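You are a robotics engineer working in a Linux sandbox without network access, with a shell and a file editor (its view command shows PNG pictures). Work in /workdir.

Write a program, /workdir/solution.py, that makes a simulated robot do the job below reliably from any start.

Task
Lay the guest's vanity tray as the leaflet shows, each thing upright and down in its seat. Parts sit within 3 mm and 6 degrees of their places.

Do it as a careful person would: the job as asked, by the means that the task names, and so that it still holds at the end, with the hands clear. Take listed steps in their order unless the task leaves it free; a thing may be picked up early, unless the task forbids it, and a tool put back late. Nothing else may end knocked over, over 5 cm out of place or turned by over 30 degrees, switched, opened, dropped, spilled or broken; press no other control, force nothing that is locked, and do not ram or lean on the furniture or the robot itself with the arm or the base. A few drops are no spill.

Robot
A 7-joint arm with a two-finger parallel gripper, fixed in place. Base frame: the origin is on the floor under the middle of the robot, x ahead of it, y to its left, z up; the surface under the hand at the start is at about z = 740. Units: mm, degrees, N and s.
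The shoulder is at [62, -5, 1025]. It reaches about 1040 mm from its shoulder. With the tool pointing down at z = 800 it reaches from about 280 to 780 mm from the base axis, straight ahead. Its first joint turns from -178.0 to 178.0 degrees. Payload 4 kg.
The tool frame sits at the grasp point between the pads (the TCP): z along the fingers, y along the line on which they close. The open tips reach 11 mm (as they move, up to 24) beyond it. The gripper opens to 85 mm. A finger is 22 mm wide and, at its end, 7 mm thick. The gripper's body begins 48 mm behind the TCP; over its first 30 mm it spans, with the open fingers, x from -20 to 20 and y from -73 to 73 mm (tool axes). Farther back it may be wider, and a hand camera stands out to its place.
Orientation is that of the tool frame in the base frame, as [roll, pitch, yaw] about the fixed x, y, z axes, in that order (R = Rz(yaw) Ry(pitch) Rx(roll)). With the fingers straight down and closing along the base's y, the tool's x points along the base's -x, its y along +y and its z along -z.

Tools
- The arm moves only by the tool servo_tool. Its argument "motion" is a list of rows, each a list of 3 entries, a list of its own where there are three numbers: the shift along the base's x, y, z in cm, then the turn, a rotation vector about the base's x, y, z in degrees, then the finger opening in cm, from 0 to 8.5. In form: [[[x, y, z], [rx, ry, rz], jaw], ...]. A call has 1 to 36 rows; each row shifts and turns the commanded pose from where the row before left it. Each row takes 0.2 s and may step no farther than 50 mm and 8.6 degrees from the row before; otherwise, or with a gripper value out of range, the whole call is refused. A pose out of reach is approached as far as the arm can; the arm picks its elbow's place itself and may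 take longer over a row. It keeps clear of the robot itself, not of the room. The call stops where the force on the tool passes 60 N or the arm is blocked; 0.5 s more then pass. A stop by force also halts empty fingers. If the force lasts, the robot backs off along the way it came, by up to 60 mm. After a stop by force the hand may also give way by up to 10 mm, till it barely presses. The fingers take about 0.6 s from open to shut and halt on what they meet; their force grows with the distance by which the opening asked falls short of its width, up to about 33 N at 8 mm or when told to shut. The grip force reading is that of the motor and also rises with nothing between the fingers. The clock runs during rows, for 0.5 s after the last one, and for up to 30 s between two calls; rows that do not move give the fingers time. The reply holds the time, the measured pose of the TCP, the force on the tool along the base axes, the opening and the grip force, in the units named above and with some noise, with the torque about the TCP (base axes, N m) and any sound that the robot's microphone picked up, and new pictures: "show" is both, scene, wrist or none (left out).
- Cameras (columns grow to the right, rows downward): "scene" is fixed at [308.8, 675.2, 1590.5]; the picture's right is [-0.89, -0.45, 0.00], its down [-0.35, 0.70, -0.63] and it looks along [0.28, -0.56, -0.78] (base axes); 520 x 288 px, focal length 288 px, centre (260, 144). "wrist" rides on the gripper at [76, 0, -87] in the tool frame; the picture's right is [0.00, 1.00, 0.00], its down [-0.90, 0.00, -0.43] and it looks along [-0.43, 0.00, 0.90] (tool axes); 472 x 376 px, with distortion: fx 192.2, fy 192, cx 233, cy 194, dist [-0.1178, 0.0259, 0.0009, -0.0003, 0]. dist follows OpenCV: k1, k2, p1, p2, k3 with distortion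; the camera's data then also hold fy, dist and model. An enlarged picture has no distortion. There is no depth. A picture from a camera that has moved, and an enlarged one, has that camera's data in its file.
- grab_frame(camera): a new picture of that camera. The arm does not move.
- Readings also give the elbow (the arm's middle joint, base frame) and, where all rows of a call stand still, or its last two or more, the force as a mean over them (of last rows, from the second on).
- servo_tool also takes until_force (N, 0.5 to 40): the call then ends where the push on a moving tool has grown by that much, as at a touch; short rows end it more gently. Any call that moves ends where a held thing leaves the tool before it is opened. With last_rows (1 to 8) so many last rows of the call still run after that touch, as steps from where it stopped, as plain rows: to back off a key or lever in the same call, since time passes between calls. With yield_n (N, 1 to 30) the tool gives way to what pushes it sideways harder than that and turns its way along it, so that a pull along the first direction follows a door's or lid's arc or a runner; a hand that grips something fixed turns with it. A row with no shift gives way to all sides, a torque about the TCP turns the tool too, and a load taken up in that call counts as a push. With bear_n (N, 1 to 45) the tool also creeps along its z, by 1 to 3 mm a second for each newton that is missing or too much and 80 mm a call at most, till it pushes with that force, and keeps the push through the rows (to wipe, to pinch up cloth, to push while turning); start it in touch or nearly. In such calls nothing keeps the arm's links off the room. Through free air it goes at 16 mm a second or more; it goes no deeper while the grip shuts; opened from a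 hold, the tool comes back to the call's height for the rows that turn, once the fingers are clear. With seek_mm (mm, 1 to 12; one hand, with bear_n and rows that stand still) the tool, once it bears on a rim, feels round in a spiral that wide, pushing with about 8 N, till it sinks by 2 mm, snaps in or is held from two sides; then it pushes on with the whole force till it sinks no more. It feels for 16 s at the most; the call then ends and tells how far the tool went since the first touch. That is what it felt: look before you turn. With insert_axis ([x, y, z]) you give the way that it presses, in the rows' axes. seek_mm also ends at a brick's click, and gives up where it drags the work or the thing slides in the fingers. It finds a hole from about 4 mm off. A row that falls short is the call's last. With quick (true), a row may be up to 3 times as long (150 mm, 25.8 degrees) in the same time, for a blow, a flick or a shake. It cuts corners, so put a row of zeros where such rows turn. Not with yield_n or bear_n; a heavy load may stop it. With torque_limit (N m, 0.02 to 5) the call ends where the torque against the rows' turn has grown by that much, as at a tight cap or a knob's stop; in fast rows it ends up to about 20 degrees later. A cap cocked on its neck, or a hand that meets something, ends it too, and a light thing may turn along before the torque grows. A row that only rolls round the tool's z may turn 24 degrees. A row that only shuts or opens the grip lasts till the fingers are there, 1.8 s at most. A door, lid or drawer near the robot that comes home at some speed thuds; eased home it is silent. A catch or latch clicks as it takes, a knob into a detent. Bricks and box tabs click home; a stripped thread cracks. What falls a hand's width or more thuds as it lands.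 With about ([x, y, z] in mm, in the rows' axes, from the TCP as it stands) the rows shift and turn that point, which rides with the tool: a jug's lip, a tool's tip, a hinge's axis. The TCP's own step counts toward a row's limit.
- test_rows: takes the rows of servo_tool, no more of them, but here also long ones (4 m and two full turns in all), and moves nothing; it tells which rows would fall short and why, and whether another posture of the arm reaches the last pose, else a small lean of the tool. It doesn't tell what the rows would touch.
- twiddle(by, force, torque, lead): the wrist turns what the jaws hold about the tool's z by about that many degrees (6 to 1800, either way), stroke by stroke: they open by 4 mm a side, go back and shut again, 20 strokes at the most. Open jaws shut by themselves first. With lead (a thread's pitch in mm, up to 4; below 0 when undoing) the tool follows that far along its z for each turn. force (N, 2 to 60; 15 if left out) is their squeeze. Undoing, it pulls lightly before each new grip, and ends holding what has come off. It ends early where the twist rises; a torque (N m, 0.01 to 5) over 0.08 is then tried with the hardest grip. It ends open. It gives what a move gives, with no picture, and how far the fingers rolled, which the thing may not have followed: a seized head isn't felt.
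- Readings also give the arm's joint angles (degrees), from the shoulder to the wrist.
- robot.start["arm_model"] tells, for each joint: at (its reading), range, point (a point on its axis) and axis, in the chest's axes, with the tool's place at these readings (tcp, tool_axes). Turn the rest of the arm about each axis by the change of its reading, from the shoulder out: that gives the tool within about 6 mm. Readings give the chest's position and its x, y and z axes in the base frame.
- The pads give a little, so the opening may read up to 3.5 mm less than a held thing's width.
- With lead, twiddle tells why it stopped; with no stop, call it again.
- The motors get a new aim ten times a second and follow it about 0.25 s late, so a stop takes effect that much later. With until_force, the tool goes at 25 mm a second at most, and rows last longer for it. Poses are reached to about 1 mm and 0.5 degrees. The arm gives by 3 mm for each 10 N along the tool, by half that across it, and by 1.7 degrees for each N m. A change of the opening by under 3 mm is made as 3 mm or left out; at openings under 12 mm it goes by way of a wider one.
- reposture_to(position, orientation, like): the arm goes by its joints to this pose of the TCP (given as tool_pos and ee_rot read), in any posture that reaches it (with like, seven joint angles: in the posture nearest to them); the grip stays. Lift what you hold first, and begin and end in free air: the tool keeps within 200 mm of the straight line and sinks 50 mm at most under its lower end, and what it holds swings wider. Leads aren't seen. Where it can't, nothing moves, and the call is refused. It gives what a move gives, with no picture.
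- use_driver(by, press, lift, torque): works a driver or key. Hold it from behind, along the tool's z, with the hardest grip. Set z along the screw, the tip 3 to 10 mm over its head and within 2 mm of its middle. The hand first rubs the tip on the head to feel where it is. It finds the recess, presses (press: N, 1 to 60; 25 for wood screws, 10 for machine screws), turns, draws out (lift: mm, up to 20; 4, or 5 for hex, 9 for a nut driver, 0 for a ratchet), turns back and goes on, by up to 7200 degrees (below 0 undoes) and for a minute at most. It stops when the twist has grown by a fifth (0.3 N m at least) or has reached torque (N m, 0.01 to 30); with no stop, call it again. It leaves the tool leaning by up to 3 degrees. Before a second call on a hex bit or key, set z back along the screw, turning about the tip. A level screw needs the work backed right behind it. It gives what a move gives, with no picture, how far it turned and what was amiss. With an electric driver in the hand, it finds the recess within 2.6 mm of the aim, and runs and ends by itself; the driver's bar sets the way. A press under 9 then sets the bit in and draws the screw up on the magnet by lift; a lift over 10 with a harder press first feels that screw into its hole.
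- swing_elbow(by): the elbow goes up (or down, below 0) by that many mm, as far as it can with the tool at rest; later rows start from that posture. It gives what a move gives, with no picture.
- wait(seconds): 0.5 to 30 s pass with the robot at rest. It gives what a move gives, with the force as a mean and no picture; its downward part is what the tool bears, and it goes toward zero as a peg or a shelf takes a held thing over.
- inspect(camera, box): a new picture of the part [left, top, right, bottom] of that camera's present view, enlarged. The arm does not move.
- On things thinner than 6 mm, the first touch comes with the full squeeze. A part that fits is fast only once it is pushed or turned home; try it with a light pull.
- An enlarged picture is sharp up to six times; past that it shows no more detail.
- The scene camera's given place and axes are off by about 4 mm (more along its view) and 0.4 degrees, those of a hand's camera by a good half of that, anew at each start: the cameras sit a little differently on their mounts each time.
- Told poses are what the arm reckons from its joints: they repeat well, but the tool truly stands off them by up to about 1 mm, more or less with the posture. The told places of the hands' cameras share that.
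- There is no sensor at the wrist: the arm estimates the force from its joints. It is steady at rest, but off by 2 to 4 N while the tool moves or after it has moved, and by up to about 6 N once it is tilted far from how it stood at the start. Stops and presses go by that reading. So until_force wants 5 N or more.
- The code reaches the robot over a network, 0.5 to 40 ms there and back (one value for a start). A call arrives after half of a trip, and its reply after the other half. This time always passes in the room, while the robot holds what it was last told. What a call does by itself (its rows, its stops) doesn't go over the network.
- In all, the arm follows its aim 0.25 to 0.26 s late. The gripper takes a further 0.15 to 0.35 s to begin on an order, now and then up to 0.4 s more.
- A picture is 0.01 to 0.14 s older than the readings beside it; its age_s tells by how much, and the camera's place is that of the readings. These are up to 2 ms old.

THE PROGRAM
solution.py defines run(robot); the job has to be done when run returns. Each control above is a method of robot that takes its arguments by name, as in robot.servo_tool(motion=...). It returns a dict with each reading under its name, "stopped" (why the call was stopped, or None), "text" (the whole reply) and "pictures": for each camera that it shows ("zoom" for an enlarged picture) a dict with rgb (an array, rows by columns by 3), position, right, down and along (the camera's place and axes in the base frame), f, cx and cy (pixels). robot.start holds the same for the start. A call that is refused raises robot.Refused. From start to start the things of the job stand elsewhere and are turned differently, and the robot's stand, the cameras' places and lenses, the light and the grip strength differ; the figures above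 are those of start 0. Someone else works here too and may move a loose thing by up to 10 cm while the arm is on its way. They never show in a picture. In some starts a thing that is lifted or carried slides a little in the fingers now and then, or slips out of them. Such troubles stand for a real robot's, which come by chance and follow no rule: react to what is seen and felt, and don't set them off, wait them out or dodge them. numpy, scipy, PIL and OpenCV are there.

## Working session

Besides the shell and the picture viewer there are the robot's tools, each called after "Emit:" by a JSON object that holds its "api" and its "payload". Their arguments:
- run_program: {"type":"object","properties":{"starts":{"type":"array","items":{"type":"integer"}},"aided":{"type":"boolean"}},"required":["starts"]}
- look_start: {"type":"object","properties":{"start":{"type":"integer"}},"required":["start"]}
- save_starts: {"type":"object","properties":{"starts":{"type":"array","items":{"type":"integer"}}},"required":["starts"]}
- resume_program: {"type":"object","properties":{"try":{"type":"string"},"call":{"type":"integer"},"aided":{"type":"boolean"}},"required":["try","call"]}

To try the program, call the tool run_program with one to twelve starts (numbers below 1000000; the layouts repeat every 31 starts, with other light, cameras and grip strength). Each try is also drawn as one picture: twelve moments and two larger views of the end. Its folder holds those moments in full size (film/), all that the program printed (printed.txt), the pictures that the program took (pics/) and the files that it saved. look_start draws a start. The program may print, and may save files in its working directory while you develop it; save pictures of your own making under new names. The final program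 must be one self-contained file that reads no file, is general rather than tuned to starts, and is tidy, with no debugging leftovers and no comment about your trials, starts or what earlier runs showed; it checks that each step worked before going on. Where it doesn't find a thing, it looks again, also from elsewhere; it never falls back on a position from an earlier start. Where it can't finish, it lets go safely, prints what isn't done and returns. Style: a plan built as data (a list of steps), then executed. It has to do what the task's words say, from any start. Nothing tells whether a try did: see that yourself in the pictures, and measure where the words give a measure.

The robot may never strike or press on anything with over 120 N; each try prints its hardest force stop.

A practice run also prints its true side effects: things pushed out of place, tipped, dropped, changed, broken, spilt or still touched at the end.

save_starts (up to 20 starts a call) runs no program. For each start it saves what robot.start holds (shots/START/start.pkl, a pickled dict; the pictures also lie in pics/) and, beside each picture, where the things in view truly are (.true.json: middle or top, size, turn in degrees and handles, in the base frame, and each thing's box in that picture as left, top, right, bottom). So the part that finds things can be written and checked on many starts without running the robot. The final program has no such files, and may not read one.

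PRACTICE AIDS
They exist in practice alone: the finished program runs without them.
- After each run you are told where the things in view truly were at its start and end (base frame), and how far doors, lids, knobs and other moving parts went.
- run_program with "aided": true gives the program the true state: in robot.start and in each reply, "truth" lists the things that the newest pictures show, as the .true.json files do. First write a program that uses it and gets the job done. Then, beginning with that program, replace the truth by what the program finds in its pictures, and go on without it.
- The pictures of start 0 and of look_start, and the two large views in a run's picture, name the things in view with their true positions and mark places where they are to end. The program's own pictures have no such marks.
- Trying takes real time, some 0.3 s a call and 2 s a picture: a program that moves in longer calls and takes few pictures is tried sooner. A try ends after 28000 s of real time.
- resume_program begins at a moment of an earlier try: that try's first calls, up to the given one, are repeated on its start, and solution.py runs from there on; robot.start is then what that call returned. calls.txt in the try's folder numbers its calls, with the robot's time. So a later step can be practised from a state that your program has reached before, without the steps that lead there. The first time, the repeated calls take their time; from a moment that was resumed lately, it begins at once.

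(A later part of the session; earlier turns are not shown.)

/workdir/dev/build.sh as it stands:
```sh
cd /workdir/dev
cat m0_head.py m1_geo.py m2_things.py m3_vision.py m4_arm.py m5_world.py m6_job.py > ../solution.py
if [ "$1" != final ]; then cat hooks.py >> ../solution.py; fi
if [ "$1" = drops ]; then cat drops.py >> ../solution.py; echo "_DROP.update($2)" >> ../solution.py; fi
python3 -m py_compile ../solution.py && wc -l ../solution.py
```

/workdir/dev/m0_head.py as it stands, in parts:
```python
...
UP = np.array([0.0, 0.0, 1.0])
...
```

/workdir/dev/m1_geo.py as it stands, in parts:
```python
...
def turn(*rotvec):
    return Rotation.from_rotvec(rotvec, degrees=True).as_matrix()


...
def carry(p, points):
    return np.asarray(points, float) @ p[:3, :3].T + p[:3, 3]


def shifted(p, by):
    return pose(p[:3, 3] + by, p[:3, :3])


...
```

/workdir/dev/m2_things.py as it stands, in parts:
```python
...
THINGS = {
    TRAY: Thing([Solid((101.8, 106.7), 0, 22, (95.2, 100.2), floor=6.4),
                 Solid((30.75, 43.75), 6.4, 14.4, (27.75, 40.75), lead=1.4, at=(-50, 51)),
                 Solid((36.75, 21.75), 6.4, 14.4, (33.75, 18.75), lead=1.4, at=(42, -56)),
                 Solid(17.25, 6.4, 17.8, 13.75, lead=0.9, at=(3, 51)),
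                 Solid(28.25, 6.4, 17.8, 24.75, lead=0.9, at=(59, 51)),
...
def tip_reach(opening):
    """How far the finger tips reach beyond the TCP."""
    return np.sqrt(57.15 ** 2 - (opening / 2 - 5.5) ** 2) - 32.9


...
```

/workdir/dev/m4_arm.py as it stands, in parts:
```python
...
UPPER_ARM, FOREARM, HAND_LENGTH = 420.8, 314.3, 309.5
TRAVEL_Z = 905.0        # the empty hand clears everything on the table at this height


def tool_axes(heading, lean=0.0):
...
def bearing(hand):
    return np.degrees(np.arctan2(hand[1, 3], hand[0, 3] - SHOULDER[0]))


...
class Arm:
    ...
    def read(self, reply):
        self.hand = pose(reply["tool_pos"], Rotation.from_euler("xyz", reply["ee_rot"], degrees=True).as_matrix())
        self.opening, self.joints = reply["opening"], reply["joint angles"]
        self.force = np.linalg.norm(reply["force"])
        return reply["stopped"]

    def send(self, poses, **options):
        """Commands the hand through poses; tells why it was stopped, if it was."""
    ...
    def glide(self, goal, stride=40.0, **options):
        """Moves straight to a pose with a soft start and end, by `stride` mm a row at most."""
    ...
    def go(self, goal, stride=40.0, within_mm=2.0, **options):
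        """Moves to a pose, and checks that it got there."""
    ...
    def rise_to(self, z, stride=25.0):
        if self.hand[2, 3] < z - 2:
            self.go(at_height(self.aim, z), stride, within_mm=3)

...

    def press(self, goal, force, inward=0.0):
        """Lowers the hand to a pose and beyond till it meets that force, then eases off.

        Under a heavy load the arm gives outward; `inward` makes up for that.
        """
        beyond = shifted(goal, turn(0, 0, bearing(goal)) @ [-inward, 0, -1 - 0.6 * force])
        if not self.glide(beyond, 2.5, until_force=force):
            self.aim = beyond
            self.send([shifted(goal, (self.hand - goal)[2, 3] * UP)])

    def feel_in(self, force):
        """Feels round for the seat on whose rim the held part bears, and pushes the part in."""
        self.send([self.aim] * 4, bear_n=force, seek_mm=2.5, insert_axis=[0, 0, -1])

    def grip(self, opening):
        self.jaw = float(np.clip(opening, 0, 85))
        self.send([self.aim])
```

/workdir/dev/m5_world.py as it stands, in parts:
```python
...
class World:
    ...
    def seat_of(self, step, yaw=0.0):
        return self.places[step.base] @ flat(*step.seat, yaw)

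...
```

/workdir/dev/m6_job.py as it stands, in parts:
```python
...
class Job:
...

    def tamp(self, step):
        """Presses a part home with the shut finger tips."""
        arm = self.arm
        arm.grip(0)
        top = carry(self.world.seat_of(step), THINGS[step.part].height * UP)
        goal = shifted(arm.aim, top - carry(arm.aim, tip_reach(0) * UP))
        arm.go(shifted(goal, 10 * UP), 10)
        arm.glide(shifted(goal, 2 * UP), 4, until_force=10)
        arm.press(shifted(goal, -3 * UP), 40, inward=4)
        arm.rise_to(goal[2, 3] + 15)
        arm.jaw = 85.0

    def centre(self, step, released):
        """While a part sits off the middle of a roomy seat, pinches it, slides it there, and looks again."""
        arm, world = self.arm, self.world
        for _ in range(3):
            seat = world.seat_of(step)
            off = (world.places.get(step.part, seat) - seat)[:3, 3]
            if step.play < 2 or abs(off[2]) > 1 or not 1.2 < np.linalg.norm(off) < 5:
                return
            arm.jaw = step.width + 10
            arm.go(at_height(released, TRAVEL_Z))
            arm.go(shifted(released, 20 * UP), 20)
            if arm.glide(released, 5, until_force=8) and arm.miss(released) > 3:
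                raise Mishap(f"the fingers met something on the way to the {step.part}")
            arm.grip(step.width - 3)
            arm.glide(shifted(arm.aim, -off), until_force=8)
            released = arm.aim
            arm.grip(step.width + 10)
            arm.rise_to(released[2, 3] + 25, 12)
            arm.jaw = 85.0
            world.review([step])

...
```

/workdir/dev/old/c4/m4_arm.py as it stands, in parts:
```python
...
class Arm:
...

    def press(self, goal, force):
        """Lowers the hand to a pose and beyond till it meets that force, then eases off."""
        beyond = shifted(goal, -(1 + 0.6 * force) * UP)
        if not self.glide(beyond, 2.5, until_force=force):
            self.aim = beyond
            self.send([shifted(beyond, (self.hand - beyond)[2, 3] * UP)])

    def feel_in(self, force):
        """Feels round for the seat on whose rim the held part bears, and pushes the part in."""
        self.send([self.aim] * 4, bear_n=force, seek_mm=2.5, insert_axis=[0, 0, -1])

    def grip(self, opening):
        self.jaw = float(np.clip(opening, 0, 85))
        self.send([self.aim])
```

```bash
cd /workdir && ls runs/033_start52/pics | sed -n 1,200p | tr '\n' ' '; python3 - <<'E'
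import cv2,glob,numpy as np
ims=[]
for i in (164,166,169,182,184,186):
    f=glob.glob(f'runs/033_start52/pics/{i}_zoom.png')
    im=cv2.imread(f[0]); print(im.shape)
    im=cv2.resize(im,(640,510)); cv2.putText(im,str(i),(5,22),0,.7,(255,255,255),2); ims.append(im)
cv2.imwrite('v/a.png',np.vstack([np.hstack(ims[:3]),np.hstack(ims[3:])]))
E
cat dev/hooks.py; cat ev.sh
```

```text
000_scene.json 000_scene.png 000_wrist.json 000_wrist.png 005_zoom.json 005_zoom.png 008_zoom.json 008_zoom.png 010_zoom.json 010_zoom.png 013_zoom.json 013_zoom.png 016_zoom.json 016_zoom.png 018_zoom.json 018_zoom.png 021_zoom.json 021_zoom.png 023_zoom.json 023_zoom.png 026_zoom.json 026_zoom.png 028_zoom.json 028_zoom.png 034_zoom.json 034_zoom.png 037_zoom.json 037_zoom.png 044_zoom.json 044_zoom.png 047_zoom.json 047_zoom.png 049_zoom.json 049_zoom.png 052_zoom.json 052_zoom.png 054_zoom.json 054_zoom.png 060_zoom.json 060_zoom.png 063_zoom.json 063_zoom.png 070_zoom.json 070_zoom.png 073_zoom.json 073_zoom.png 075_zoom.json 075_zoom.png 078_zoom.json 078_zoom.png 080_zoom.json 080_zoom.png 086_zoom.json 086_zoom.png 088_zoom.json 088_zoom.png 098_zoom.json 098_zoom.png 100_zoom.json 100_zoom.png 102_zoom.json 102_zoom.png 105_zoom.json 105_zoom.png 107_zoom.json 107_zoom.png 113_zoom.json 113_zoom.png 115_zoom.json 115_zoom.png 123_zoom.json 123_zoom.png 125_zoom.json 125_zoom.png 128_zoom.json 128_zoom.png 130_zoom.json 130_zoom.png 132_zoom.json 132_zoom.png 138_zoom.json 138_zoom.png 141_zoom.json 141_zoom.png 143_zoom.json 143_zoom.png 150_zoom.json 150_zoom.png 152_zoom.json 152_zoom.png 154_zoom.json 154_zoom.png 156_zoom.json 156_zoom.png 159_zoom.json 159_zoom.png 164_zoom.json 164_zoom.png 166_zoom.json 166_zoom.png 169_zoom.json 169_zoom.png 182_zoom.json 182_zoom.png 184_zoom.json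 184_zoom.png 186_zoom.json 186_zoom.png 189_zoom.json 189_zoom.png 191_zoom.json 191_zoom.png 196_zoom.json 196_zoom.png 199_zoom.json 199_zoom.png 205_zoom.json 205_zoom.png 207_zoom.json 207_zoom.png 209_zoom.json 209_zoom.png 212_zoom.json 212_zoom.png 214_zoom.json 214_zoom.png 219_zoom.json 219_zoom.png 222_zoom.json 222_zoom.png 228_zoom.json 228_zoom.png 230_zoom.json 230_zoom.png 232_zoom.json 232_zoom.png 235_zoom.json 235_zoom.png 237_zoom.json 237_zoom.png 239_zoom.json 239_zoom.png (376, 472, 3)
(376, 472, 3)
(376, 472, 3)
(376, 472, 3)
(376, 472, 3)
(376, 472, 3)


# ======== development hooks
import pickle as _pk, time as _tm
_LOG = []; _F = open('dbg.txt', 'w'); _ST = {'t': 0, 'truth': {}, 'n': 0, 'job': None}
def _p(*a):
    print(*a, file=_F); _F.flush()
def _r(v, n=1): return np.round(np.asarray(v, float), n).tolist()
def _ps(p): return f"{_r(p[:3,3])} yaw {yaw_of(p):.1f} tilt {tilt_of(p):.1f}"
def _truth(r):
    j = _ST['job']
    for t in r.get('truth') or []:
        n = t['name']; o = _ST['truth'].get(n); held = j is not None and j.arm.held is not None and j.part == n
        if o and (np.abs(np.subtract(o['centre'], t['centre'])).max() > 1.5 or abs(o['tilt'] - t['tilt']) > 1):
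            small = np.abs(np.subtract(o['centre'], t['centre'])).max() < 8 and t['tilt'] < 3
            _p('      TRUTH' if held or small else '      MOVED', n, t['centre'], 'yaw', t['yaw'], 'tilt', t['tilt'], t['foot_top_z'], 'was', o['centre'])
        _ST['truth'][n] = t
        if held and np.linalg.norm(np.subtract(t['centre'], _ST['hand'][:3, 3])) < 45:
            c = carry(inverse(_ST['hand']), t['centre']); o = _ST.get('inhand')
            if o is not None and o[0] == n and np.linalg.norm(c - o[1]) > 2.2: _p('      SLID', n, _r(c - o[1]), 'tilt', t['tilt'], 'was', o[2])
            _ST['inhand'] = (n, c, t['tilt'])
    if j is not None and j.arm.held is None: _ST['inhand'] = None
class _Rob:
    def __init__(s, r): s.r = r; s.start = r.start; s.Refused = r.Refused; _truth(r.start)
    def __getattr__(s, k):
        def f(**kw):
            r = getattr(s.r, k)(**kw); _ST['n'] += 1
            if 'tool_pos' in r:
                m = kw.get('motion'); _ST['hand'] = pose(r['tool_pos'], Rotation.from_euler('xyz', r['ee_rot'], degrees=True).as_matrix())
                _p(f"  #{_ST['n']} t={r['t']:.0f}", len(m) if m else k, *[f'{a[:5]}={b}' for a, b in kw.items() if a != 'motion' and m], _r(r['tool_pos']), _r(r['ee_rot']), 'F', _r(r['force']), 'op', r['opening'], 'J' + ','.join(str(int(a)) for a in r['joint angles']), (r['stopped'] or '')[:17], r.get('sound') or '')
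                if 'out of reach' in r['text']: _p('      STOP short', r['text'].split('out of reach')[1][:130].split('\n')[0])
                if k == 'reposture_to': _p('   NOTE reposture')
                if r['stopped'] and 'as much as was asked' not in r['stopped']: _p('      STOP', r['stopped'])
            else:
                _p(f"  #{_ST['n']} pic", len(_LOG))
                j = _ST['job']; a = j.arm; w = j.world
                _LOG.append(dict(pic=list(r['pictures'].values())[0], cam=kw['camera'], hand=a.hand, opening=a.opening, truth=r.get('truth'), places=dict(w.places), laid=dict(w.laid), held=a.held, part=j.part, offset=w.wrist.offset, tint=w.wrist.tint, fits=[], n=_ST['n'], stack=list(_ST['stack']), spots=list(w.spots), table=w.table))
            _truth(r)
            return r
        return f
_fit0 = fit_edges
def fit_edges(pictures, name, guess, spread, others, frame=None):
    f = _fit0(pictures, name, guess, spread, others, frame)
    if not _ST.get('quiet'):
        d = inverse(guess) @ f.pose
        _p(f"      fit {name} {tuple(round(float(s),1) if s%1 else int(s) for s in spread)} q={f.quality:.2f}/{f.score:.2f} {_ps(f.pose)} by {_r((f.pose-guess)[:3,3])}")
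        for v in _LOG[::-1]:
            if any(v['pic']['rgb'] is p.rgb for p in pictures):
                v['fits'].append((name, f.pose, f.quality, guess, tuple(spread), dict(others), frame))
    return f
_spot0 = spot
def spot(picture, name, *a, **k):
    _ST['quiet'] = 1; r = _spot0(picture, name, *a, **k); _ST['quiet'] = 0
    if r and r[0][0] > 0.9: _p(f"      spot {name} {r[0][0]:.2f} {_ps(r[0][1])}")
    return r
_ST['stack'] = []
def _wrapped(f, name):
    def g(*a, **k):
        _p(name, *[x.part if isinstance(x, Step) else x for x in a if isinstance(x, (Step, str))])
        _ST['stack'].append(name); n0 = _ST['n']
        try: r = f(*a, **k)
        except Mishap as m:
            if not getattr(m, 'seen', 0): _p('MISHAP', name, m); m.seen = 1
            raise
        finally: _ST['stack'].pop()
        if name == 'centre':
            if _ST['n'] > n0: _p('   NOTE centred', _ST['n'] - n0, 'calls')
        elif isinstance(r, (bool, np.bool_)) and not r: _p('   NOTE', name, 'false', *[x.part if isinstance(x, Step) else x for x in a if isinstance(x, (Step, str))])
        if name.startswith('grasp'): _p('   NOTE no grasp' if r is None else f"   {'NOTE' if name[-1]=='e' else '->'} lean {np.degrees(np.arctan2(r.grip[2,0],-r.grip[2,2])):.0f} opening {r.opening} target {'' if r.target is None else _ps(r.target)}")
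        return r
    return g
for _c, _ns in ((World, ('survey', 'take_stock', 'trace', 'review', 'seated')), (Job, ('approach', 'take', 'put', 'let_go', 'lay', 'set_down', 'free_hand', 'tip_over', 'move_aside', 'tamp', 'let_sink', 'centre'))):
    for _n in _ns: setattr(_c, _n, _wrapped(getattr(_c, _n), _n))
grasp_for_seat = _wrapped(grasp_for_seat, 'grasp_for_seat'); grasp_for_table = _wrapped(grasp_for_table, 'grasp_for_table'); grasp_by_edges = _wrapped(grasp_by_edges, 'grasp_by_edge')
_init0 = Job.__init__
def _init(self, robot): _init0(self, robot); _ST['job'] = self
Job.__init__ = _init
_run0 = run
def run(robot):
    t = _tm.process_time()
    try: _run0(_Rob(robot))
    finally:
        _p('END cpu', round(_tm.process_time() - t, 1))
        for v in _LOG:
            v['pic'] = dict(v['pic']); v['pic']['rgb'] = cv2.imencode('.png', v['pic']['rgb'])[1]
        _pk.dump(_LOG, open('log.pkl', 'wb'))
for d in /workdir/runs/$1*; do echo "== $(basename $d)"; grep -h -e MOVED -e SLID -e STOP -e MISHAP -e NOTE $d/dbg.txt | grep -v -e "on purpose" -e "NOTE reposture" | sed 's/\[[0-9.]*, [0-9.]*\] was/was/; s/\.0\b//g; s/^ *//; s/\(\.[0-9]\)[0-9]*/\1/g; s/; the commanded.*//' | cut -c1-120 | head -${2:-14}; done
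```

View /workdir/v/a.png

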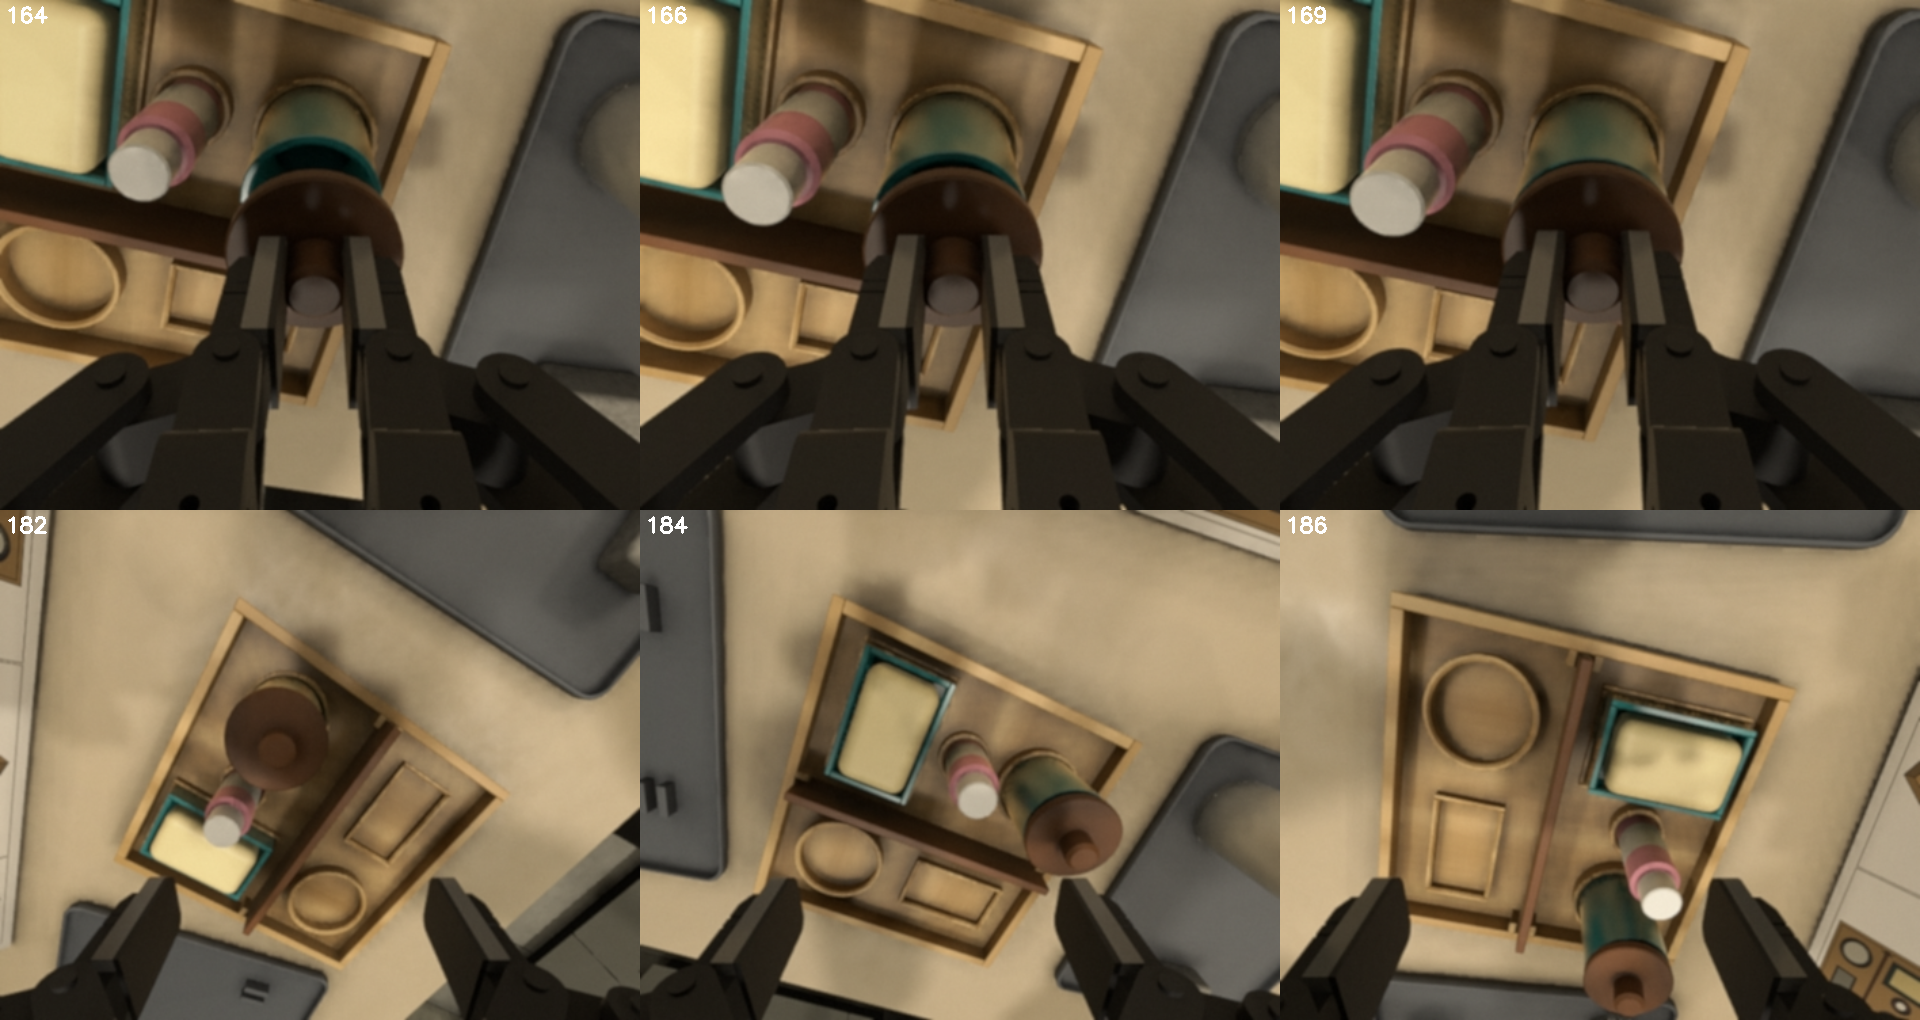

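```bash
cd /workdir && bash dev/build.sh
```

```text
1720 ../solution.py
```

Emit:
{"api": "run_program", "payload": {"starts": [52], "aided": true}}

```text
start 52: the program ran to its end; ended at 373 s after 208 calls; force stops 0; side effects: none; picture: runs/034_start52/film.png
truly, at the start (base frame, mm): vanity tray middle [639.0, 226.0, 751.0], turned -92.0 degrees; divider strip middle [644.0, 421.0, 762.0], turned -171.0 degrees; soap rest middle [571.0, 500.0, 756.0], turned -81.0 degrees; guest soap middle [690.0, 519.0, 760.0], turned -81.0 degrees; lotion miniature middle [639.0, 11.0, 785.0], turned -86.0 degrees; cotton jar middle [730.0, -76.0, 780.0], turned -86.0 degrees; jar stopper middle [640.0, -83.0, 759.0], turned -86.0 degrees; pumice stone middle [567.0, -31.0, 758.0], turned -86.0 degrees; rinsing cup middle [724.0, 17.0, 786.0], turned -86.0 degrees; jar parts tray middle [652.0, -35.0, 746.0], turned -86.0 degrees
truly, at the end (base frame, mm): vanity tray middle [641.0, 227.0, 751.0], turned -92.0 degrees; divider strip middle [633.0, 226.0, 764.0], turned -92.0 degrees; soap rest middle [693.0, 275.0, 758.0], turned -92.0 degrees; guest soap middle [693.0, 275.0, 766.0], turned -91.0 degrees; lotion miniature middle [692.0, 222.0, 787.0], turned -87.0 degrees; cotton jar middle [690.0, 166.0, 782.0], turned -13.0 degrees; jar stopper middle [691.0, 166.0, 825.0], turned -58.0 degrees; pumice stone middle [584.0, 186.0, 760.0], turned 88.0 degrees; rinsing cup middle [586.0, 279.0, 788.0], turned -58.0 degrees; jar parts tray middle [652.0, -35.0, 746.0], turned -86.0 degrees; soap parts tray middle [636.0, 475.0, 748.0], turned -81.0 degrees
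The tray is laid.
```

```bash
cd /workdir && grep -n "put jar stopper" runs/034_start52/dbg.txt; awk '/^put jar stopper/{f=1} f{print} /^lay pumice/{if(f) exit}' runs/034_start52/dbg.txt | cut -c1-220; echo; for d in runs/03[0-2]*; do echo -n "$(basename $d): "; awk '/^tamp/{f=1;n=0} f&&/until=40/{print; f=0}' $d/dbg.txt 2>/dev/null| cut -c1-130; done
```

```text
352:put jar stopper
put jar stopper
  #137 t=248 9 [639.4, -83.2, 880.8] [180.0, -0.1, -14.8] F [2.8, 1.1, -0.3] op 16.0 J-11,45,-6,69,5,65,-9  
      TRUTH jar stopper [640.0, -83.0, 856.0] yaw -86.0 tilt 0 [840.0, 871.0] was [640.0, -84.0, 759.0]
  #138 t=251 12 [689.6, 165.3, 880.6] [179.8, 0.0, 13.3] F [0.9, -0.2, 0.5] op 16.0 J10,55,-10,48,9,76,-5  
      TRUTH jar stopper [690.0, 165.0, 855.0] yaw -58.0 tilt 0 [840.0, 871.0] was [640.0, -83.0, 856.0]
  #139 pic 46
      fit jar stopper (1.2, 0.6, 0.6, 0, 0, 0.3) q=0.73/0.46 [690.5, 164.9, 840.6] yaw 28.3 tilt 0.2 by [0.8, -0.3, 0.4]
      fit jar stopper (3, 0.6, 5, 0, 0, 0.3) q=0.72/0.46 [690.6, 165.0, 840.9] yaw 28.3 tilt 0.2 by [0.9, -0.2, 4.7]
      fit jar stopper (4, 1, 6, 1, 6, 1) q=0.70/0.49 [689.6, 164.6, 839.7] yaw 28.3 tilt 1.8 by [-0.0, -0.5, 7.5]
      fit vanity tray (2, 2, 0, 0, 0, 0.7) q=0.83/0.58 [640.5, 226.0, 740.0] yaw -91.6 tilt 0.0 by [0.3, -0.0, 0.0]
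  #140 t=254 6 until=10 [690.0, 165.7, 863.2] [179.8, 0.0, 13.2] F [1.4, -0.1, 1.2] op 16.0 J10,56,-10,49,9,74,-6  
      TRUTH jar stopper [691.0, 166.0, 838.0] yaw -58.0 tilt 0 [823.0, 853.0] was [690.0, 165.0, 855.0]
  #141 pic 47
      fit jar stopper (1.2, 0.6, 0.6, 0, 0, 0.3) q=0.73/0.45 [690.9, 165.5, 823.1] yaw 28.2 tilt 0.2 by [0.8, -0.0, 0.3]
      fit jar stopper (3, 0.6, 5, 0, 0, 0.3) q=0.73/0.46 [691.0, 165.6, 823.3] yaw 28.2 tilt 0.2 by [0.9, -0.0, 4.5]
      fit jar stopper (4, 1, 6, 1, 6, 1) q=0.70/0.47 [689.8, 165.2, 821.8] yaw 28.2 tilt 2.2 by [-0.3, -0.4, 7.0]
      fit vanity tray (2, 2, 0, 0, 0, 0.7) q=0.83/0.58 [640.6, 226.3, 740.0] yaw -91.6 tilt 0.0 by [0.1, 0.3, 0.0]
  #142 t=256 10 until=8 [690.4, 166.2, 854.2] [179.8, -0.2, 13.2] F [0.8, 0.6, 1.7] op 16.0 J10,57,-10,50,9,72,-6 stopped in row 9: 
      TRUTH jar stopper [691.0, 166.0, 829.0] yaw -58.0 tilt 0 [814.0, 844.0] was [691.0, 166.0, 838.0]
  #143 pic 48
      fit jar stopper (1.2, 0.6, 0.6, 0, 0, 0.3) q=0.65/0.38 [690.6, 165.5, 813.9] yaw 28.2 tilt 0.2 by [0.1, -0.6, 0.1]
      fit jar stopper (3, 0.6, 5, 0, 0, 0.3) q=0.61/0.40 [691.1, 165.6, 812.3] yaw 28.2 tilt 0.2 by [0.5, -0.5, 2.5]
      fit jar stopper (4, 1, 6, 1, 6, 1) q=0.66/0.38 [690.9, 165.5, 814.1] yaw 28.2 tilt 0.6 by [0.3, -0.6, 8.3]
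      fit vanity tray (2, 2, 0, 0, 0, 0.7) q=0.87/0.58 [640.6, 226.1, 740.0] yaw -91.6 tilt 0.0 by [0.0, -0.2, 0.0]
  #144 t=259 8 until=15 [690.4, 165.8, 852.3] [-179.8, -0.2, 13.2] F [2.3, 1.1, 1.6] op 16.0 J10,57,-10,50,9,72,-6 stopped in row 8: 
      TRUTH jar stopper [691.0, 166.0, 827.0] yaw -58.0 tilt 1 [811.0, 843.0] was [691.0, 166.0, 829.0]
let_go
  #145 t=260 1 [689.3, 165.5, 852.4] [-179.8, -0.2, 13.2] F [2.0, 1.0, 0.5] op 26.5 J10,57,-10,51,9,72,-6  
  #146 t=262 4 [689.3, 166.3, 880.5] [-179.8, -0.2, 13.2] F [1.5, 0.4, -0.5] op 26.5 J10,55,-10,48,8,76,-5  
tamp jar stopper
  #147 t=263 1 [689.3, 166.1, 880.2] [-179.9, 0.1, 13.2] F [2.3, 1.1, -0.7] op 0.0 J10,55,-10,48,8,76,-5  
  #148 t=264 3 [690.5, 165.4, 873.1] [-179.9, 0.1, 13.1] F [1.1, 1.3, 1.0] op 0.0 J10,56,-10,48,8,75,-5  
  #149 t=265 3 until=10 [690.9, 166.0, 866.0] [-179.9, 0.1, 13.2] F [1.2, 0.4, 3.2] op 0.0 J10,56,-10,48,8,75,-5  
  #150 t=269 15 until=40 [690.7, 166.2, 863.5] [-179.8, -1.2, 13.1] F [-2.8, 0.1, 36.4] op 0.0 J10,55,-10,51,8,72,-5  
      TRUTH jar stopper [691.0, 166.0, 825.0] yaw -58.0 tilt 0 [810.0, 840.0] was [690.0, 166.0, 827.0]
  #151 t=270 1 [690.2, 166.0, 864.0] [-179.9, 0.0, 13.2] F [2.5, 0.8, 3.0] op 0.0 J10,56,-10,49,8,74,-5  
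  #152 t=271 3 [690.2, 166.1, 877.5] [-179.9, 0.1, 13.2] F [0.6, 1.3, -0.7] op 0.0 J10,56,-10,48,8,76,-5  
review
  #153 t=273 3 [690.6, 165.7, 904.2] [-179.9, -0.1, 13.2] F [1.3, -0.3, -0.7] op 85.2 J11,55,-10,45,8,80,-5  
  #154 t=276 12 [660.1, 192.4, 904.5] [-180.0, 0.1, -58.7] F [1.3, 0.6, -0.5] op 85.2 J19,50,4,53,-4,75,-74  
  #155 pic 49
  #156 t=280 13 [676.8, 239.5, 904.3] [180.0, 0.1, 21.6] F [0.9, 0.5, 0.6] op 85.2 J17,57,-10,41,8,82,-3  
  #157 pic 50
  #158 t=283 13 [633.0, 263.4, 904.9] [-180.0, -0.2, 101.4] F [0.4, 1.4, -0.3] op 85.2 J14,53,-27,52,22,77,65  
  #159 pic 51
      fit vanity tray (3, 3, 0.7, 0.1, 0.1, 1) q=0.82/0.56 [640.5, 226.0, 739.8] yaw -91.6 tilt 0.0 by [-0.1, -0.1, -0.2]
      fit vanity tray (3, 3, 0.7, 0.1, 0.1, 1) q=0.81/0.59 [640.6, 226.0, 740.0] yaw -91.6 tilt 0.0 by [0.0, -0.1, -0.0]
      fit vanity tray (3, 3, 0.7, 0.1, 0.1, 1) q=0.84/0.57 [640.0, 226.4, 739.8] yaw -91.6 tilt 0.0 by [-0.6, 0.4, -0.2]
seated jar stopper
      fit jar stopper (0.4, 0.4, 0, 0, 0, 0) q=0.84/0.53 [690.5, 165.8, 810.0] yaw -91.6 tilt 0.0 by [0.1, -0.3, 0.0]
      fit jar stopper (3, 3, 4, 4, 4, 0) q=0.85/0.53 [690.7, 165.8, 810.3] yaw -91.6 tilt 0.8 by [0.3, -0.2, -2.7]
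centre jar stopper
lay pumice stone

030_start124:   #150 t=247 15 until=40 [654.9, 32.0, 863.0] [-179.9, -1.1, -4.3] F [-4.6, 0.4, 39.3] op 0.0 J0,47,-5,68,4,62,-10  
030_start125:   #142 t=250 15 until=40 [663.0, 154.8, 863.3] [179.9, -1.0, 16.2] F [-5.0, -3.1, 36.2] op 0.0 J4,53,-23,60,20,68,-9  
030_start127:   #140 t=244 15 until=40 [695.7, 67.6, 863.1] [179.9, -1.0, 5.4] F [-4.4, -0.5, 35.2] op 0.0 J-5,56,-28,54,25,72,-14  
030_start129:   #150 t=255 15 until=40 [673.4, 60.2, 863.9] [179.8, -1.0, 0.9] F [-6.6, -2.6, 37.4] op 0.0 J-2,51,-18,62,15,67,-14  
030_start131:   #143 t=246 15 until=40 [637.4, 128.4, 863.6] [179.7, -1.6, 12.3] F [-0.1, -3.9, 39.1] op 0.0 J0,49,-27,70,23,64,-15  
030_start133:   #160 t=276 15 until=40 [650.2, 155.0, 863.3] [179.7, -1.2, 21.2] F [-5.4, -2.1, 39.3] op 0.0 J7,50,-14,64,12,65,-1  
030_start136:   #169 t=296 15 until=40 [595.8, 77.9, 863.7] [179.8, -0.6, 1.6] F [-0.6, -0.6, 4.3] op 0.0 J0,42,-15,81,12,57,-16 stopped in row 
030_start138:   #154 t=264 16 until=40 [638.1, 59.7, 864.7] [179.7, -1.5, 10.8] F [-1.0, 0.0, 5.1] op 0.0 J-1,45,-14,73,12,60,-3 stopped in row 
030_start140:   #139 t=244 15 until=40 [688.3, 46.0, 863.6] [179.9, -1.4, 0.8] F [-6.8, -0.3, 37.7] op 0.0 J4,51,0,59,0,67,-3  
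030_start142:   #169 t=294 15 until=40 [710.4, 34.9, 864.1] [179.8, -1.1, 8.3] F [-3.2, -0.7, 35.1] op 0.0 J-2,56,-13,51,12,72,0  
030_start143:   #142 t=247 15 until=40 [692.6, 75.5, 864.1] [179.8, -1.4, 8.0] F [-3.5, 1.6, 37.8] op 0.0 J12,52,12,57,-10,69,7  
030_start155:   #143 t=251 15 until=40 [654.1, 30.0, 863.7] [-179.9, -1.3, -4.1] F [-5.4, 0.1, 41.5] op 0.0 J2,46,0,69,0,62,-7  
031_start20: 031_start21: 031_start22: 031_start23: 031_start24: 031_start25: 031_start26: 031_start27: 031_start28: 031_start29: 031_start30: 032_start20:   #147 t=252 15 until=40 [623.1, 142.0, 863.8] [179.7, -1.1, 17.4] F [-7.4, -2.6, 42.0] op 0.0 J7,46,-13,72,11,61,-4  
032_start23:   #140 t=244 15 until=40 [667.1, 136.0, 864.1] [-179.9, -1.2, 11.3] F [-5.0, 0.3, 38.9] op 0.0 J20,51,17,62,-15,67,7  
```

```bash
cd /workdir && for d in runs/02[5-9]* runs/03[024]*; do [ -f $d/dbg.txt ] || continue; echo -n "$(basename $d | sed s/_start/:/) "; awk '/^put jar stopper/{f=1} f&&/until=(8|15|40) /{printf "%s z=%s F=%s | ", $4, $7, $14} f&&/TRUTH jar stopper/&&$6+0<833{printf "T%s ", $6} /^review/{if(f) exit}' $d/dbg.txt | tr -d ']' | sed 's/until=//g'; echo; done 2>/dev/null | cut -c1-170
```

```text
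025:73 8 z=849.7 F=9.4 | T825.0 40 z=863.2 F=35.9 | 
025:74 8 z=851.7 F=0.4 | T825.0 40 z=864.0 F=3.8 | 
025:75 8 z=851.2 F=1.1 | T825.0 40 z=863.9 F=30.8 | 
025:76 8 z=851.7 F=1.6 | T827.0 40 z=863.5 F=4.7 | T825.0 
025:77 8 z=850.8 F=0.9 | T825.0 40 z=863.5 F=32.8 | 
025:78 8 z=849.8 F=8.4 | T825.0 40 z=863.3 F=37.9 | 
025:79 8 z=850.2 F=3.0 | T825.0 40 z=864.1 F=38.3 | 
025:80 8 z=850.5 F=5.5 | T825.0 40 z=864.0 F=35.4 | 
025:81 8 z=855.3 F=1.3 | T830.0 15 z=850.1 F=12.8 | T825.0 40 z=863.4 F=34.4 | 
025:93 8 z=849.7 F=2.4 | T825.0 40 z=863.8 F=1.4 | 
025:94 8 z=856.2 F=2.8 | T831.0 15 z=852.5 F=15.2 | T828.0 40 z=863.5 F=36.4 | T825.0 T825.0 T825.0 
025:95 8 z=858.5 F=-1.9 | T830.0 15 z=855.5 F=0.1 | T827.0 40 z=864.2 F=4.0 | T825.0 
026:101 8 z=851.8 F=2.6 | T826.0 40 z=863.6 F=6.1 | T825.0 
026:103 8 z=850.3 F=1.5 | T825.0 40 z=863.7 F=39.0 | 
026:11 8 z=855.5 F=1.9 | T830.0 15 z=851.8 F=2.5 | T827.0 40 z=863.6 F=37.7 | T825.0 
026:5 8 z=855.5 F=-1.7 | T830.0 15 z=852.5 F=-0.3 | T827.0 40 z=863.6 F=38.8 | T825.0 
026:97 8 z=853.1 F=1.2 | T825.0 40 z=863.4 F=39.5 | 
026:99 8 z=850.2 F=1.8 | T825.0 40 z=863.6 F=39.0 | 
027:11 
027:97 8 z=850.6 F=1.9 | T825.0 40 z=864.0 F=3.7 | 
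027:99 8 z=849.8 F=0.7 | T825.0 40 z=863.8 F=3.2 | 
029:124 8 z=850.0 F=4.9 | T825.0 40 z=862.7 F=39.5 | 
029:126 8 z=854.3 F=3.0 | T829.0 15 z=852.2 F=1.3 | T827.0 40 z=864.4 F=2.5 | T825.0 
029:139 8 z=853.4 F=0.5 | T828.0 15 z=851.3 F=12.6 | T826.0 40 z=862.6 F=30.4 | 
030:124 8 z=855.7 F=3.2 | T826.0 40 z=863.0 F=39.3 | 
030:125 8 z=850.2 F=6.5 | T825.0 40 z=863.3 F=36.2 | 
030:127 8 z=855.7 F=1.6 | T830.0 15 z=851.8 F=0.6 | T827.0 40 z=863.1 F=35.2 | T825.0 
030:129 8 z=850.6 F=0.5 | T825.0 40 z=863.9 F=37.4 | 
030:131 8 z=854.9 F=-1.2 | T830.0 15 z=853.1 F=1.2 | T829.0 40 z=863.6 F=39.1 | T825.0 T825.0 T825.0 
030:133 8 z=850.0 F=1.8 | T825.0 40 z=863.3 F=39.3 | 
030:136 8 z=853.7 F=-0.5 | T825.0 40 z=863.7 F=4.3 | 
030:138 8 z=855.2 F=0.0 | T830.0 15 z=852.8 F=0.4 | T829.0 40 z=864.7 F=5.1 | T825.0 
030:140 8 z=850.2 F=1.2 | T825.0 40 z=863.6 F=37.7 | 
030:142 8 z=850.3 F=1.6 | T825.0 40 z=864.1 F=35.1 | 
030:143 8 z=850.7 F=1.7 | T826.0 40 z=864.1 F=37.8 | 
030:155 8 z=856.0 F=2.2 | T826.0 40 z=863.7 F=41.5 | T825.0 
032:20 8 z=854.2 F=1.0 | T829.0 15 z=851.7 F=1.7 | T827.0 40 z=863.8 F=42.0 | T825.0 
032:23 8 z=853.8 F=2.7 | T829.0 15 z=851.6 F=1.3 | T827.0 40 z=864.1 F=38.9 | T825.0 
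034:52 8 z=854.2 F=1.7 | T829.0 15 z=852.3 F=1.6 | T827.0 40 z=863.5 F=36.4 | T825.0 
```

```bash
cd /workdir && python3 - <<'E'
p='dev/m4_arm.py'; s=open(p).read()
old=s[s.index('    def press(self, goal, force, inward=0.0):'):s.index('    def feel_in(self, force):')]
new='''    def press(self, goal, force):
        """Lowers the hand to a pose and beyond till it meets that force, then eases off."""
        beyond = shifted(goal, -(1 + GIVE * force) * UP)
        if not self.glide(beyond, 2.5, until_force=force):
            self.ease_off(beyond, goal)

    def bear_down(self, goal, force):
        """Builds up a heavy push in stages, then eases off; tells how far above the pose the hand stayed.

        Under such a load the arm gives outward, so the push is aimed a little inward.
        """
        beyond, per_newton = self.aim, GIVE * turn(0, 0, bearing(goal)) @ [-0.15, 0, -1]
        for _ in range(4):
            self.aim, beyond = beyond, shifted(beyond, (force - self.force) * per_newton)
            if self.glide(beyond, 2.5):
                return (self.hand - goal)[2, 3]
            if self.force > force - 3 or (self.hand - goal)[2, 3] < -4:
                break
        short = (self.hand - goal)[2, 3]
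        self.ease_off(beyond, goal)
        return short

    def ease_off(self, commanded, goal):
        """Takes the push away, with the hand over the pose at the height that it has reached."""
        self.aim = commanded
        self.send([shifted(goal, (self.hand - goal)[2, 3] * UP)])

'''
s=s.replace(old,new)
s=s.replace('''TRAVEL_Z = 905.0        # the empty hand clears everything on the table at this height
''','''TRAVEL_Z = 905.0        # the empty hand clears everything on the table at this height
GIVE = 0.6              # the least that the hand stays short of its commanded pose, in mm for each newton
''')
open(p,'w').write(s)
p='dev/m6_job.py'; s=open(p).read()
old=s[s.index('    def tamp(self, step):'):s.index('    def centre(self, step, released):')]
new='''    def tamp(self, step):
        """Presses a part home with the shut finger tips, and again while they feel that it stands high."""
        arm = self.arm
        arm.grip(0)
        top = carry(self.world.seat_of(step), THINGS[step.part].height * UP)
        goal = shifted(arm.aim, top - carry(arm.aim, tip_reach(0) * UP))
        arm.go(shifted(goal, 10 * UP), 10)
        for _ in range(3):
            arm.glide(shifted(goal, 2 * UP), 4, until_force=10)
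            short = arm.bear_down(goal, 50)
            arm.rise_to(goal[2, 3] + 15)
            if short < 1:
                break
        arm.jaw = 85.0

'''
s=s.replace(old,new); open(p,'w').write(s)
E
grep -n "inward" dev/m*.py; bash dev/build.sh
```

```text
dev/m3_vision.py:385:    inward = unit(np.roll(outline, -1, 0) - outline)[:, ::-1] * [-1, 1]
dev/m3_vision.py:386:    return np.min(points[..., :2] @ inward.T - np.sum(outline * inward, 1), -1, initial=1000)
dev/m4_arm.py:37:    inward = turn(0, 0, bearing(hand)) @ [-1, 0, 0]
dev/m4_arm.py:38:    return next(filter(in_reach, (shifted(high, pull * inward) for pull in range(0, 41, 5))), high)
dev/m4_arm.py:132:        Under such a load the arm gives outward, so the push is aimed a little inward.
1741 ../solution.py
```

Emit:
{"api": "run_program", "payload": {"starts": [52,131,138,94,139,75], "aided": true}}

```text
start 52: the program ran to its end; ended at 377 s after 211 calls; force stops 0; side effects: none; picture: runs/035_start52/film.png
truly, at the start (base frame, mm): vanity tray middle [639.0, 226.0, 751.0], turned -92.0 degrees; divider strip middle [644.0, 421.0, 762.0], turned -171.0 degrees; soap rest middle [571.0, 500.0, 756.0], turned -81.0 degrees; guest soap middle [690.0, 519.0, 760.0], turned -81.0 degrees; lotion miniature middle [639.0, 11.0, 785.0], turned -86.0 degrees; cotton jar middle [730.0, -76.0, 780.0], turned -86.0 degrees; jar stopper middle [640.0, -83.0, 759.0], turned -86.0 degrees; pumice stone middle [567.0, -31.0, 758.0], turned -86.0 degrees; rinsing cup middle [724.0, 17.0, 786.0], turned -86.0 degrees; jar parts tray middle [652.0, -35.0, 746.0], turned -86.0 degrees
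truly, at the end (base frame, mm): vanity tray middle [641.0, 227.0, 751.0], turned -92.0 degrees; divider strip middle [634.0, 228.0, 764.0], turned -92.0 degrees; soap rest middle [693.0, 275.0, 758.0], turned -92.0 degrees; guest soap middle [694.0, 275.0, 766.0], turned -92.0 degrees; lotion miniature middle [692.0, 223.0, 787.0], turned -87.0 degrees; cotton jar middle [690.0, 167.0, 782.0], turned -13.0 degrees; jar stopper middle [691.0, 167.0, 825.0], turned -102.0 degrees; pumice stone middle [584.0, 187.0, 760.0], turned 88.0 degrees; rinsing cup middle [587.0, 278.0, 788.0], turned -58.0 degrees; jar parts tray middle [652.0, -35.0, 746.0], turned -86.0 degrees; soap parts tray middle [636.0, 475.0, 748.0], turned -81.0 degrees
The tray is laid.

start 131: the program ran to its end; ended at 511 s after 275 calls; force stops 0; side effects: none; picture: runs/035_start131/film.png
truly, at the start (base frame, mm): vanity tray middle [585.0, 190.0, 751.0], turned -92.0 degrees; divider strip middle [588.0, 374.0, 762.0], turned -177.0 degrees; soap rest middle [524.0, 460.0, 756.0], turned -87.0 degrees; guest soap middle [644.0, 466.0, 760.0], turned -87.0 degrees; lotion miniature middle [593.0, -29.0, 785.0], turned -87.0 degrees; cotton jar middle [684.0, -117.0, 780.0], turned -87.0 degrees; jar stopper middle [594.0, -123.0, 759.0], turned -87.0 degrees; pumice stone middle [521.0, -70.0, 758.0], turned -87.0 degrees; rinsing cup middle [678.0, -24.0, 786.0], turned -87.0 degrees; jar parts tray middle [606.0, -75.0, 746.0], turned -87.0 degrees
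truly, at the end (base frame, mm): vanity tray middle [586.0, 190.0, 751.0], turned -92.0 degrees; divider strip middle [579.0, 191.0, 764.0], turned -92.0 degrees; soap rest middle [639.0, 238.0, 758.0], turned -92.0 degrees; guest soap middle [638.0, 238.0, 766.0], turned -92.0 degrees; lotion miniature middle [638.0, 186.0, 787.0], turned -89.0 degrees; cotton jar middle [635.0, 130.0, 782.0], turned -44.0 degrees; jar stopper middle [636.0, 130.0, 825.0], turned -59.0 degrees; pumice stone middle [528.0, 151.0, 760.0], turned 88.0 degrees; rinsing cup middle [532.0, 243.0, 788.0], turned 18.0 degrees; soap parts tray middle [586.0, 428.0, 748.0], turned -87.0 degrees; jar parts tray middle [606.0, -75.0, 746.0], turned -87.0 degrees
Trouble: the part slipped out of the fingers.
The tray is laid.

start 138: the program ran to its end; ended at 454 s after 256 calls; force stops 0; side effects: none; picture: runs/035_start138/film.png
truly, at the start (base frame, mm): vanity tray middle [587.0, 120.0, 751.0], turned -94.0 degrees; divider strip middle [551.0, 305.0, 762.0], turned 179.0 degrees; soap rest middle [493.0, 395.0, 756.0], turned -91.0 degrees; guest soap middle [613.0, 394.0, 760.0], turned -91.0 degrees; lotion miniature middle [610.0, -104.0, 785.0], turned -80.0 degrees; cotton jar middle [709.0, -183.0, 780.0], turned -80.0 degrees; jar stopper middle [621.0, -198.0, 759.0], turned -80.0 degrees; pumice stone middle [542.0, -153.0, 758.0], turned -80.0 degrees; rinsing cup middle [694.0, -90.0, 786.0], turned -80.0 degrees; jar parts tray middle [627.0, -149.0, 746.0], turned -80.0 degrees
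truly, at the end (base frame, mm): vanity tray middle [587.0, 123.0, 751.0], turned -94.0 degrees; divider strip middle [580.0, 124.0, 764.0], turned -94.0 degrees; soap rest middle [642.0, 169.0, 758.0], turned -94.0 degrees; guest soap middle [642.0, 169.0, 766.0], turned -94.0 degrees; lotion miniature middle [639.0, 116.0, 787.0], turned -70.0 degrees; cotton jar middle [634.0, 61.0, 782.0], turned -10.0 degrees; jar stopper middle [635.0, 61.0, 825.0], turned -55.0 degrees; pumice stone middle [529.0, 85.0, 760.0], turned 86.0 degrees; rinsing cup middle [535.0, 177.0, 788.0], turned -40.0 degrees; soap parts tray middle [552.0, 360.0, 748.0], turned -91.0 degrees; jar parts tray middle [627.0, -149.0, 746.0], turned -80.0 degrees
The tray is laid.

start 94: the program ran to its end; ended at 355 s after 201 calls; force stops 0; side effects: none; picture: runs/035_start94/film.png
truly, at the start (base frame, mm): vanity tray middle [609.0, 213.0, 751.0], turned -89.0 degrees; divider strip middle [555.0, 433.0, 762.0], turned 170.0 degrees; soap rest middle [512.0, 532.0, 756.0], turned -100.0 degrees; guest soap middle [630.0, 511.0, 760.0], turned -100.0 degrees; lotion miniature middle [594.0, -26.0, 785.0], turned -79.0 degrees; cotton jar middle [696.0, -102.0, 780.0], turned -79.0 degrees; jar stopper middle [607.0, -119.0, 759.0], turned -79.0 degrees; pumice stone middle [528.0, -77.0, 758.0], turned -79.0 degrees; rinsing cup middle [677.0, -10.0, 786.0], turned -79.0 degrees; jar parts tray middle [613.0, -70.0, 746.0], turned -79.0 degrees
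truly, at the end (base frame, mm): vanity tray middle [610.0, 214.0, 751.0], turned -89.0 degrees; divider strip middle [603.0, 213.0, 764.0], turned -89.0 degrees; soap rest middle [660.0, 265.0, 758.0], turned -89.0 degrees; guest soap middle [660.0, 265.0, 766.0], turned -88.0 degrees; lotion miniature middle [661.0, 212.0, 787.0], turned -78.0 degrees; cotton jar middle [663.0, 155.0, 782.0], turned -2.0 degrees; jar stopper middle [663.0, 156.0, 825.0], turned -48.0 degrees; pumice stone middle [555.0, 170.0, 760.0], turned 91.0 degrees; rinsing cup middle [552.0, 263.0, 788.0], turned -47.0 degrees; soap parts tray middle [565.0, 487.0, 748.0], turned -100.0 degrees; jar parts tray middle [613.0, -70.0, 746.0], turned -79.0 degrees
The tray is laid.

start 139: the program ran to its end; ended at 375 s after 221 calls; force stops 0; side effects: none; picture: runs/035_start139/film.png
truly, at the start (base frame, mm): vanity tray middle [695.0, 97.0, 751.0], turned -74.0 degrees; divider strip middle [645.0, 340.0, 762.0], turned 161.0 degrees; soap rest middle [618.0, 444.0, 756.0], turned -109.0 degrees; guest soap middle [731.0, 405.0, 760.0], turned -109.0 degrees; lotion miniature middle [690.0, -137.0, 785.0], turned -81.0 degrees; cotton jar middle [789.0, -216.0, 780.0], turned -81.0 degrees; jar stopper middle [700.0, -231.0, 759.0], turned -81.0 degrees; pumice stone middle [622.0, -185.0, 758.0], turned -81.0 degrees; rinsing cup middle [774.0, -124.0, 786.0], turned -81.0 degrees
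truly, at the end (base frame, mm): vanity tray middle [696.0, 98.0, 751.0], turned -74.0 degrees; divider strip middle [690.0, 95.0, 764.0], turned 106.0 degrees; soap rest middle [731.0, 160.0, 758.0], turned -74.0 degrees; guest soap middle [731.0, 160.0, 766.0], turned -73.0 degrees; lotion miniature middle [747.0, 109.0, 787.0], turned -50.0 degrees; cotton jar middle [762.0, 55.0, 782.0], turned -79.0 degrees; jar stopper middle [762.0, 55.0, 825.0], turned -65.0 degrees; pumice stone middle [654.0, 42.0, 760.0], turned -74.0 degrees; rinsing cup middle [629.0, 130.0, 788.0], turned -50.0 degrees; soap parts tray middle [663.0, 392.0, 748.0], turned -109.0 degrees
The tray is laid.

start 75: the program ran to its end; ended at 359 s after 202 calls; force stops 0; side effects: none; picture: runs/035_start75/film.png
truly, at the start (base frame, mm): vanity tray middle [718.0, 125.0, 751.0], turned -89.0 degrees; divider strip middle [640.0, 317.0, 762.0], turned -176.0 degrees; soap rest middle [573.0, 402.0, 756.0], turned -86.0 degrees; guest soap middle [693.0, 412.0, 760.0], turned -86.0 degrees; lotion miniature middle [698.0, -87.0, 785.0], turned -75.0 degrees; cotton jar middle [804.0, -156.0, 780.0], turned -75.0 degrees; jar stopper middle [717.0, -179.0, 759.0], turned -75.0 degrees; pumice stone middle [635.0, -143.0, 758.0], turned -75.0 degrees; rinsing cup middle [780.0, -65.0, 786.0], turned -75.0 degrees; jar parts tray middle [720.0, -130.0, 746.0], turned -75.0 degrees
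truly, at the end (base frame, mm): vanity tray middle [718.0, 125.0, 751.0], turned -88.0 degrees; divider strip middle [712.0, 124.0, 764.0], turned -88.0 degrees; soap rest middle [769.0, 176.0, 758.0], turned -89.0 degrees; guest soap middle [769.0, 176.0, 766.0], turned -89.0 degrees; lotion miniature middle [770.0, 123.0, 787.0], turned -58.0 degrees; cotton jar middle [772.0, 67.0, 782.0], turned 1.0 degrees; jar stopper middle [772.0, 67.0, 825.0], turned -59.0 degrees; pumice stone middle [664.0, 82.0, 760.0], turned 92.0 degrees; rinsing cup middle [661.0, 174.0, 788.0], turned -58.0 degrees; soap parts tray middle [636.0, 372.0, 748.0], turned -86.0 degrees; jar parts tray middle [720.0, -130.0, 746.0], turned -75.0 degrees
The tray is laid.
```

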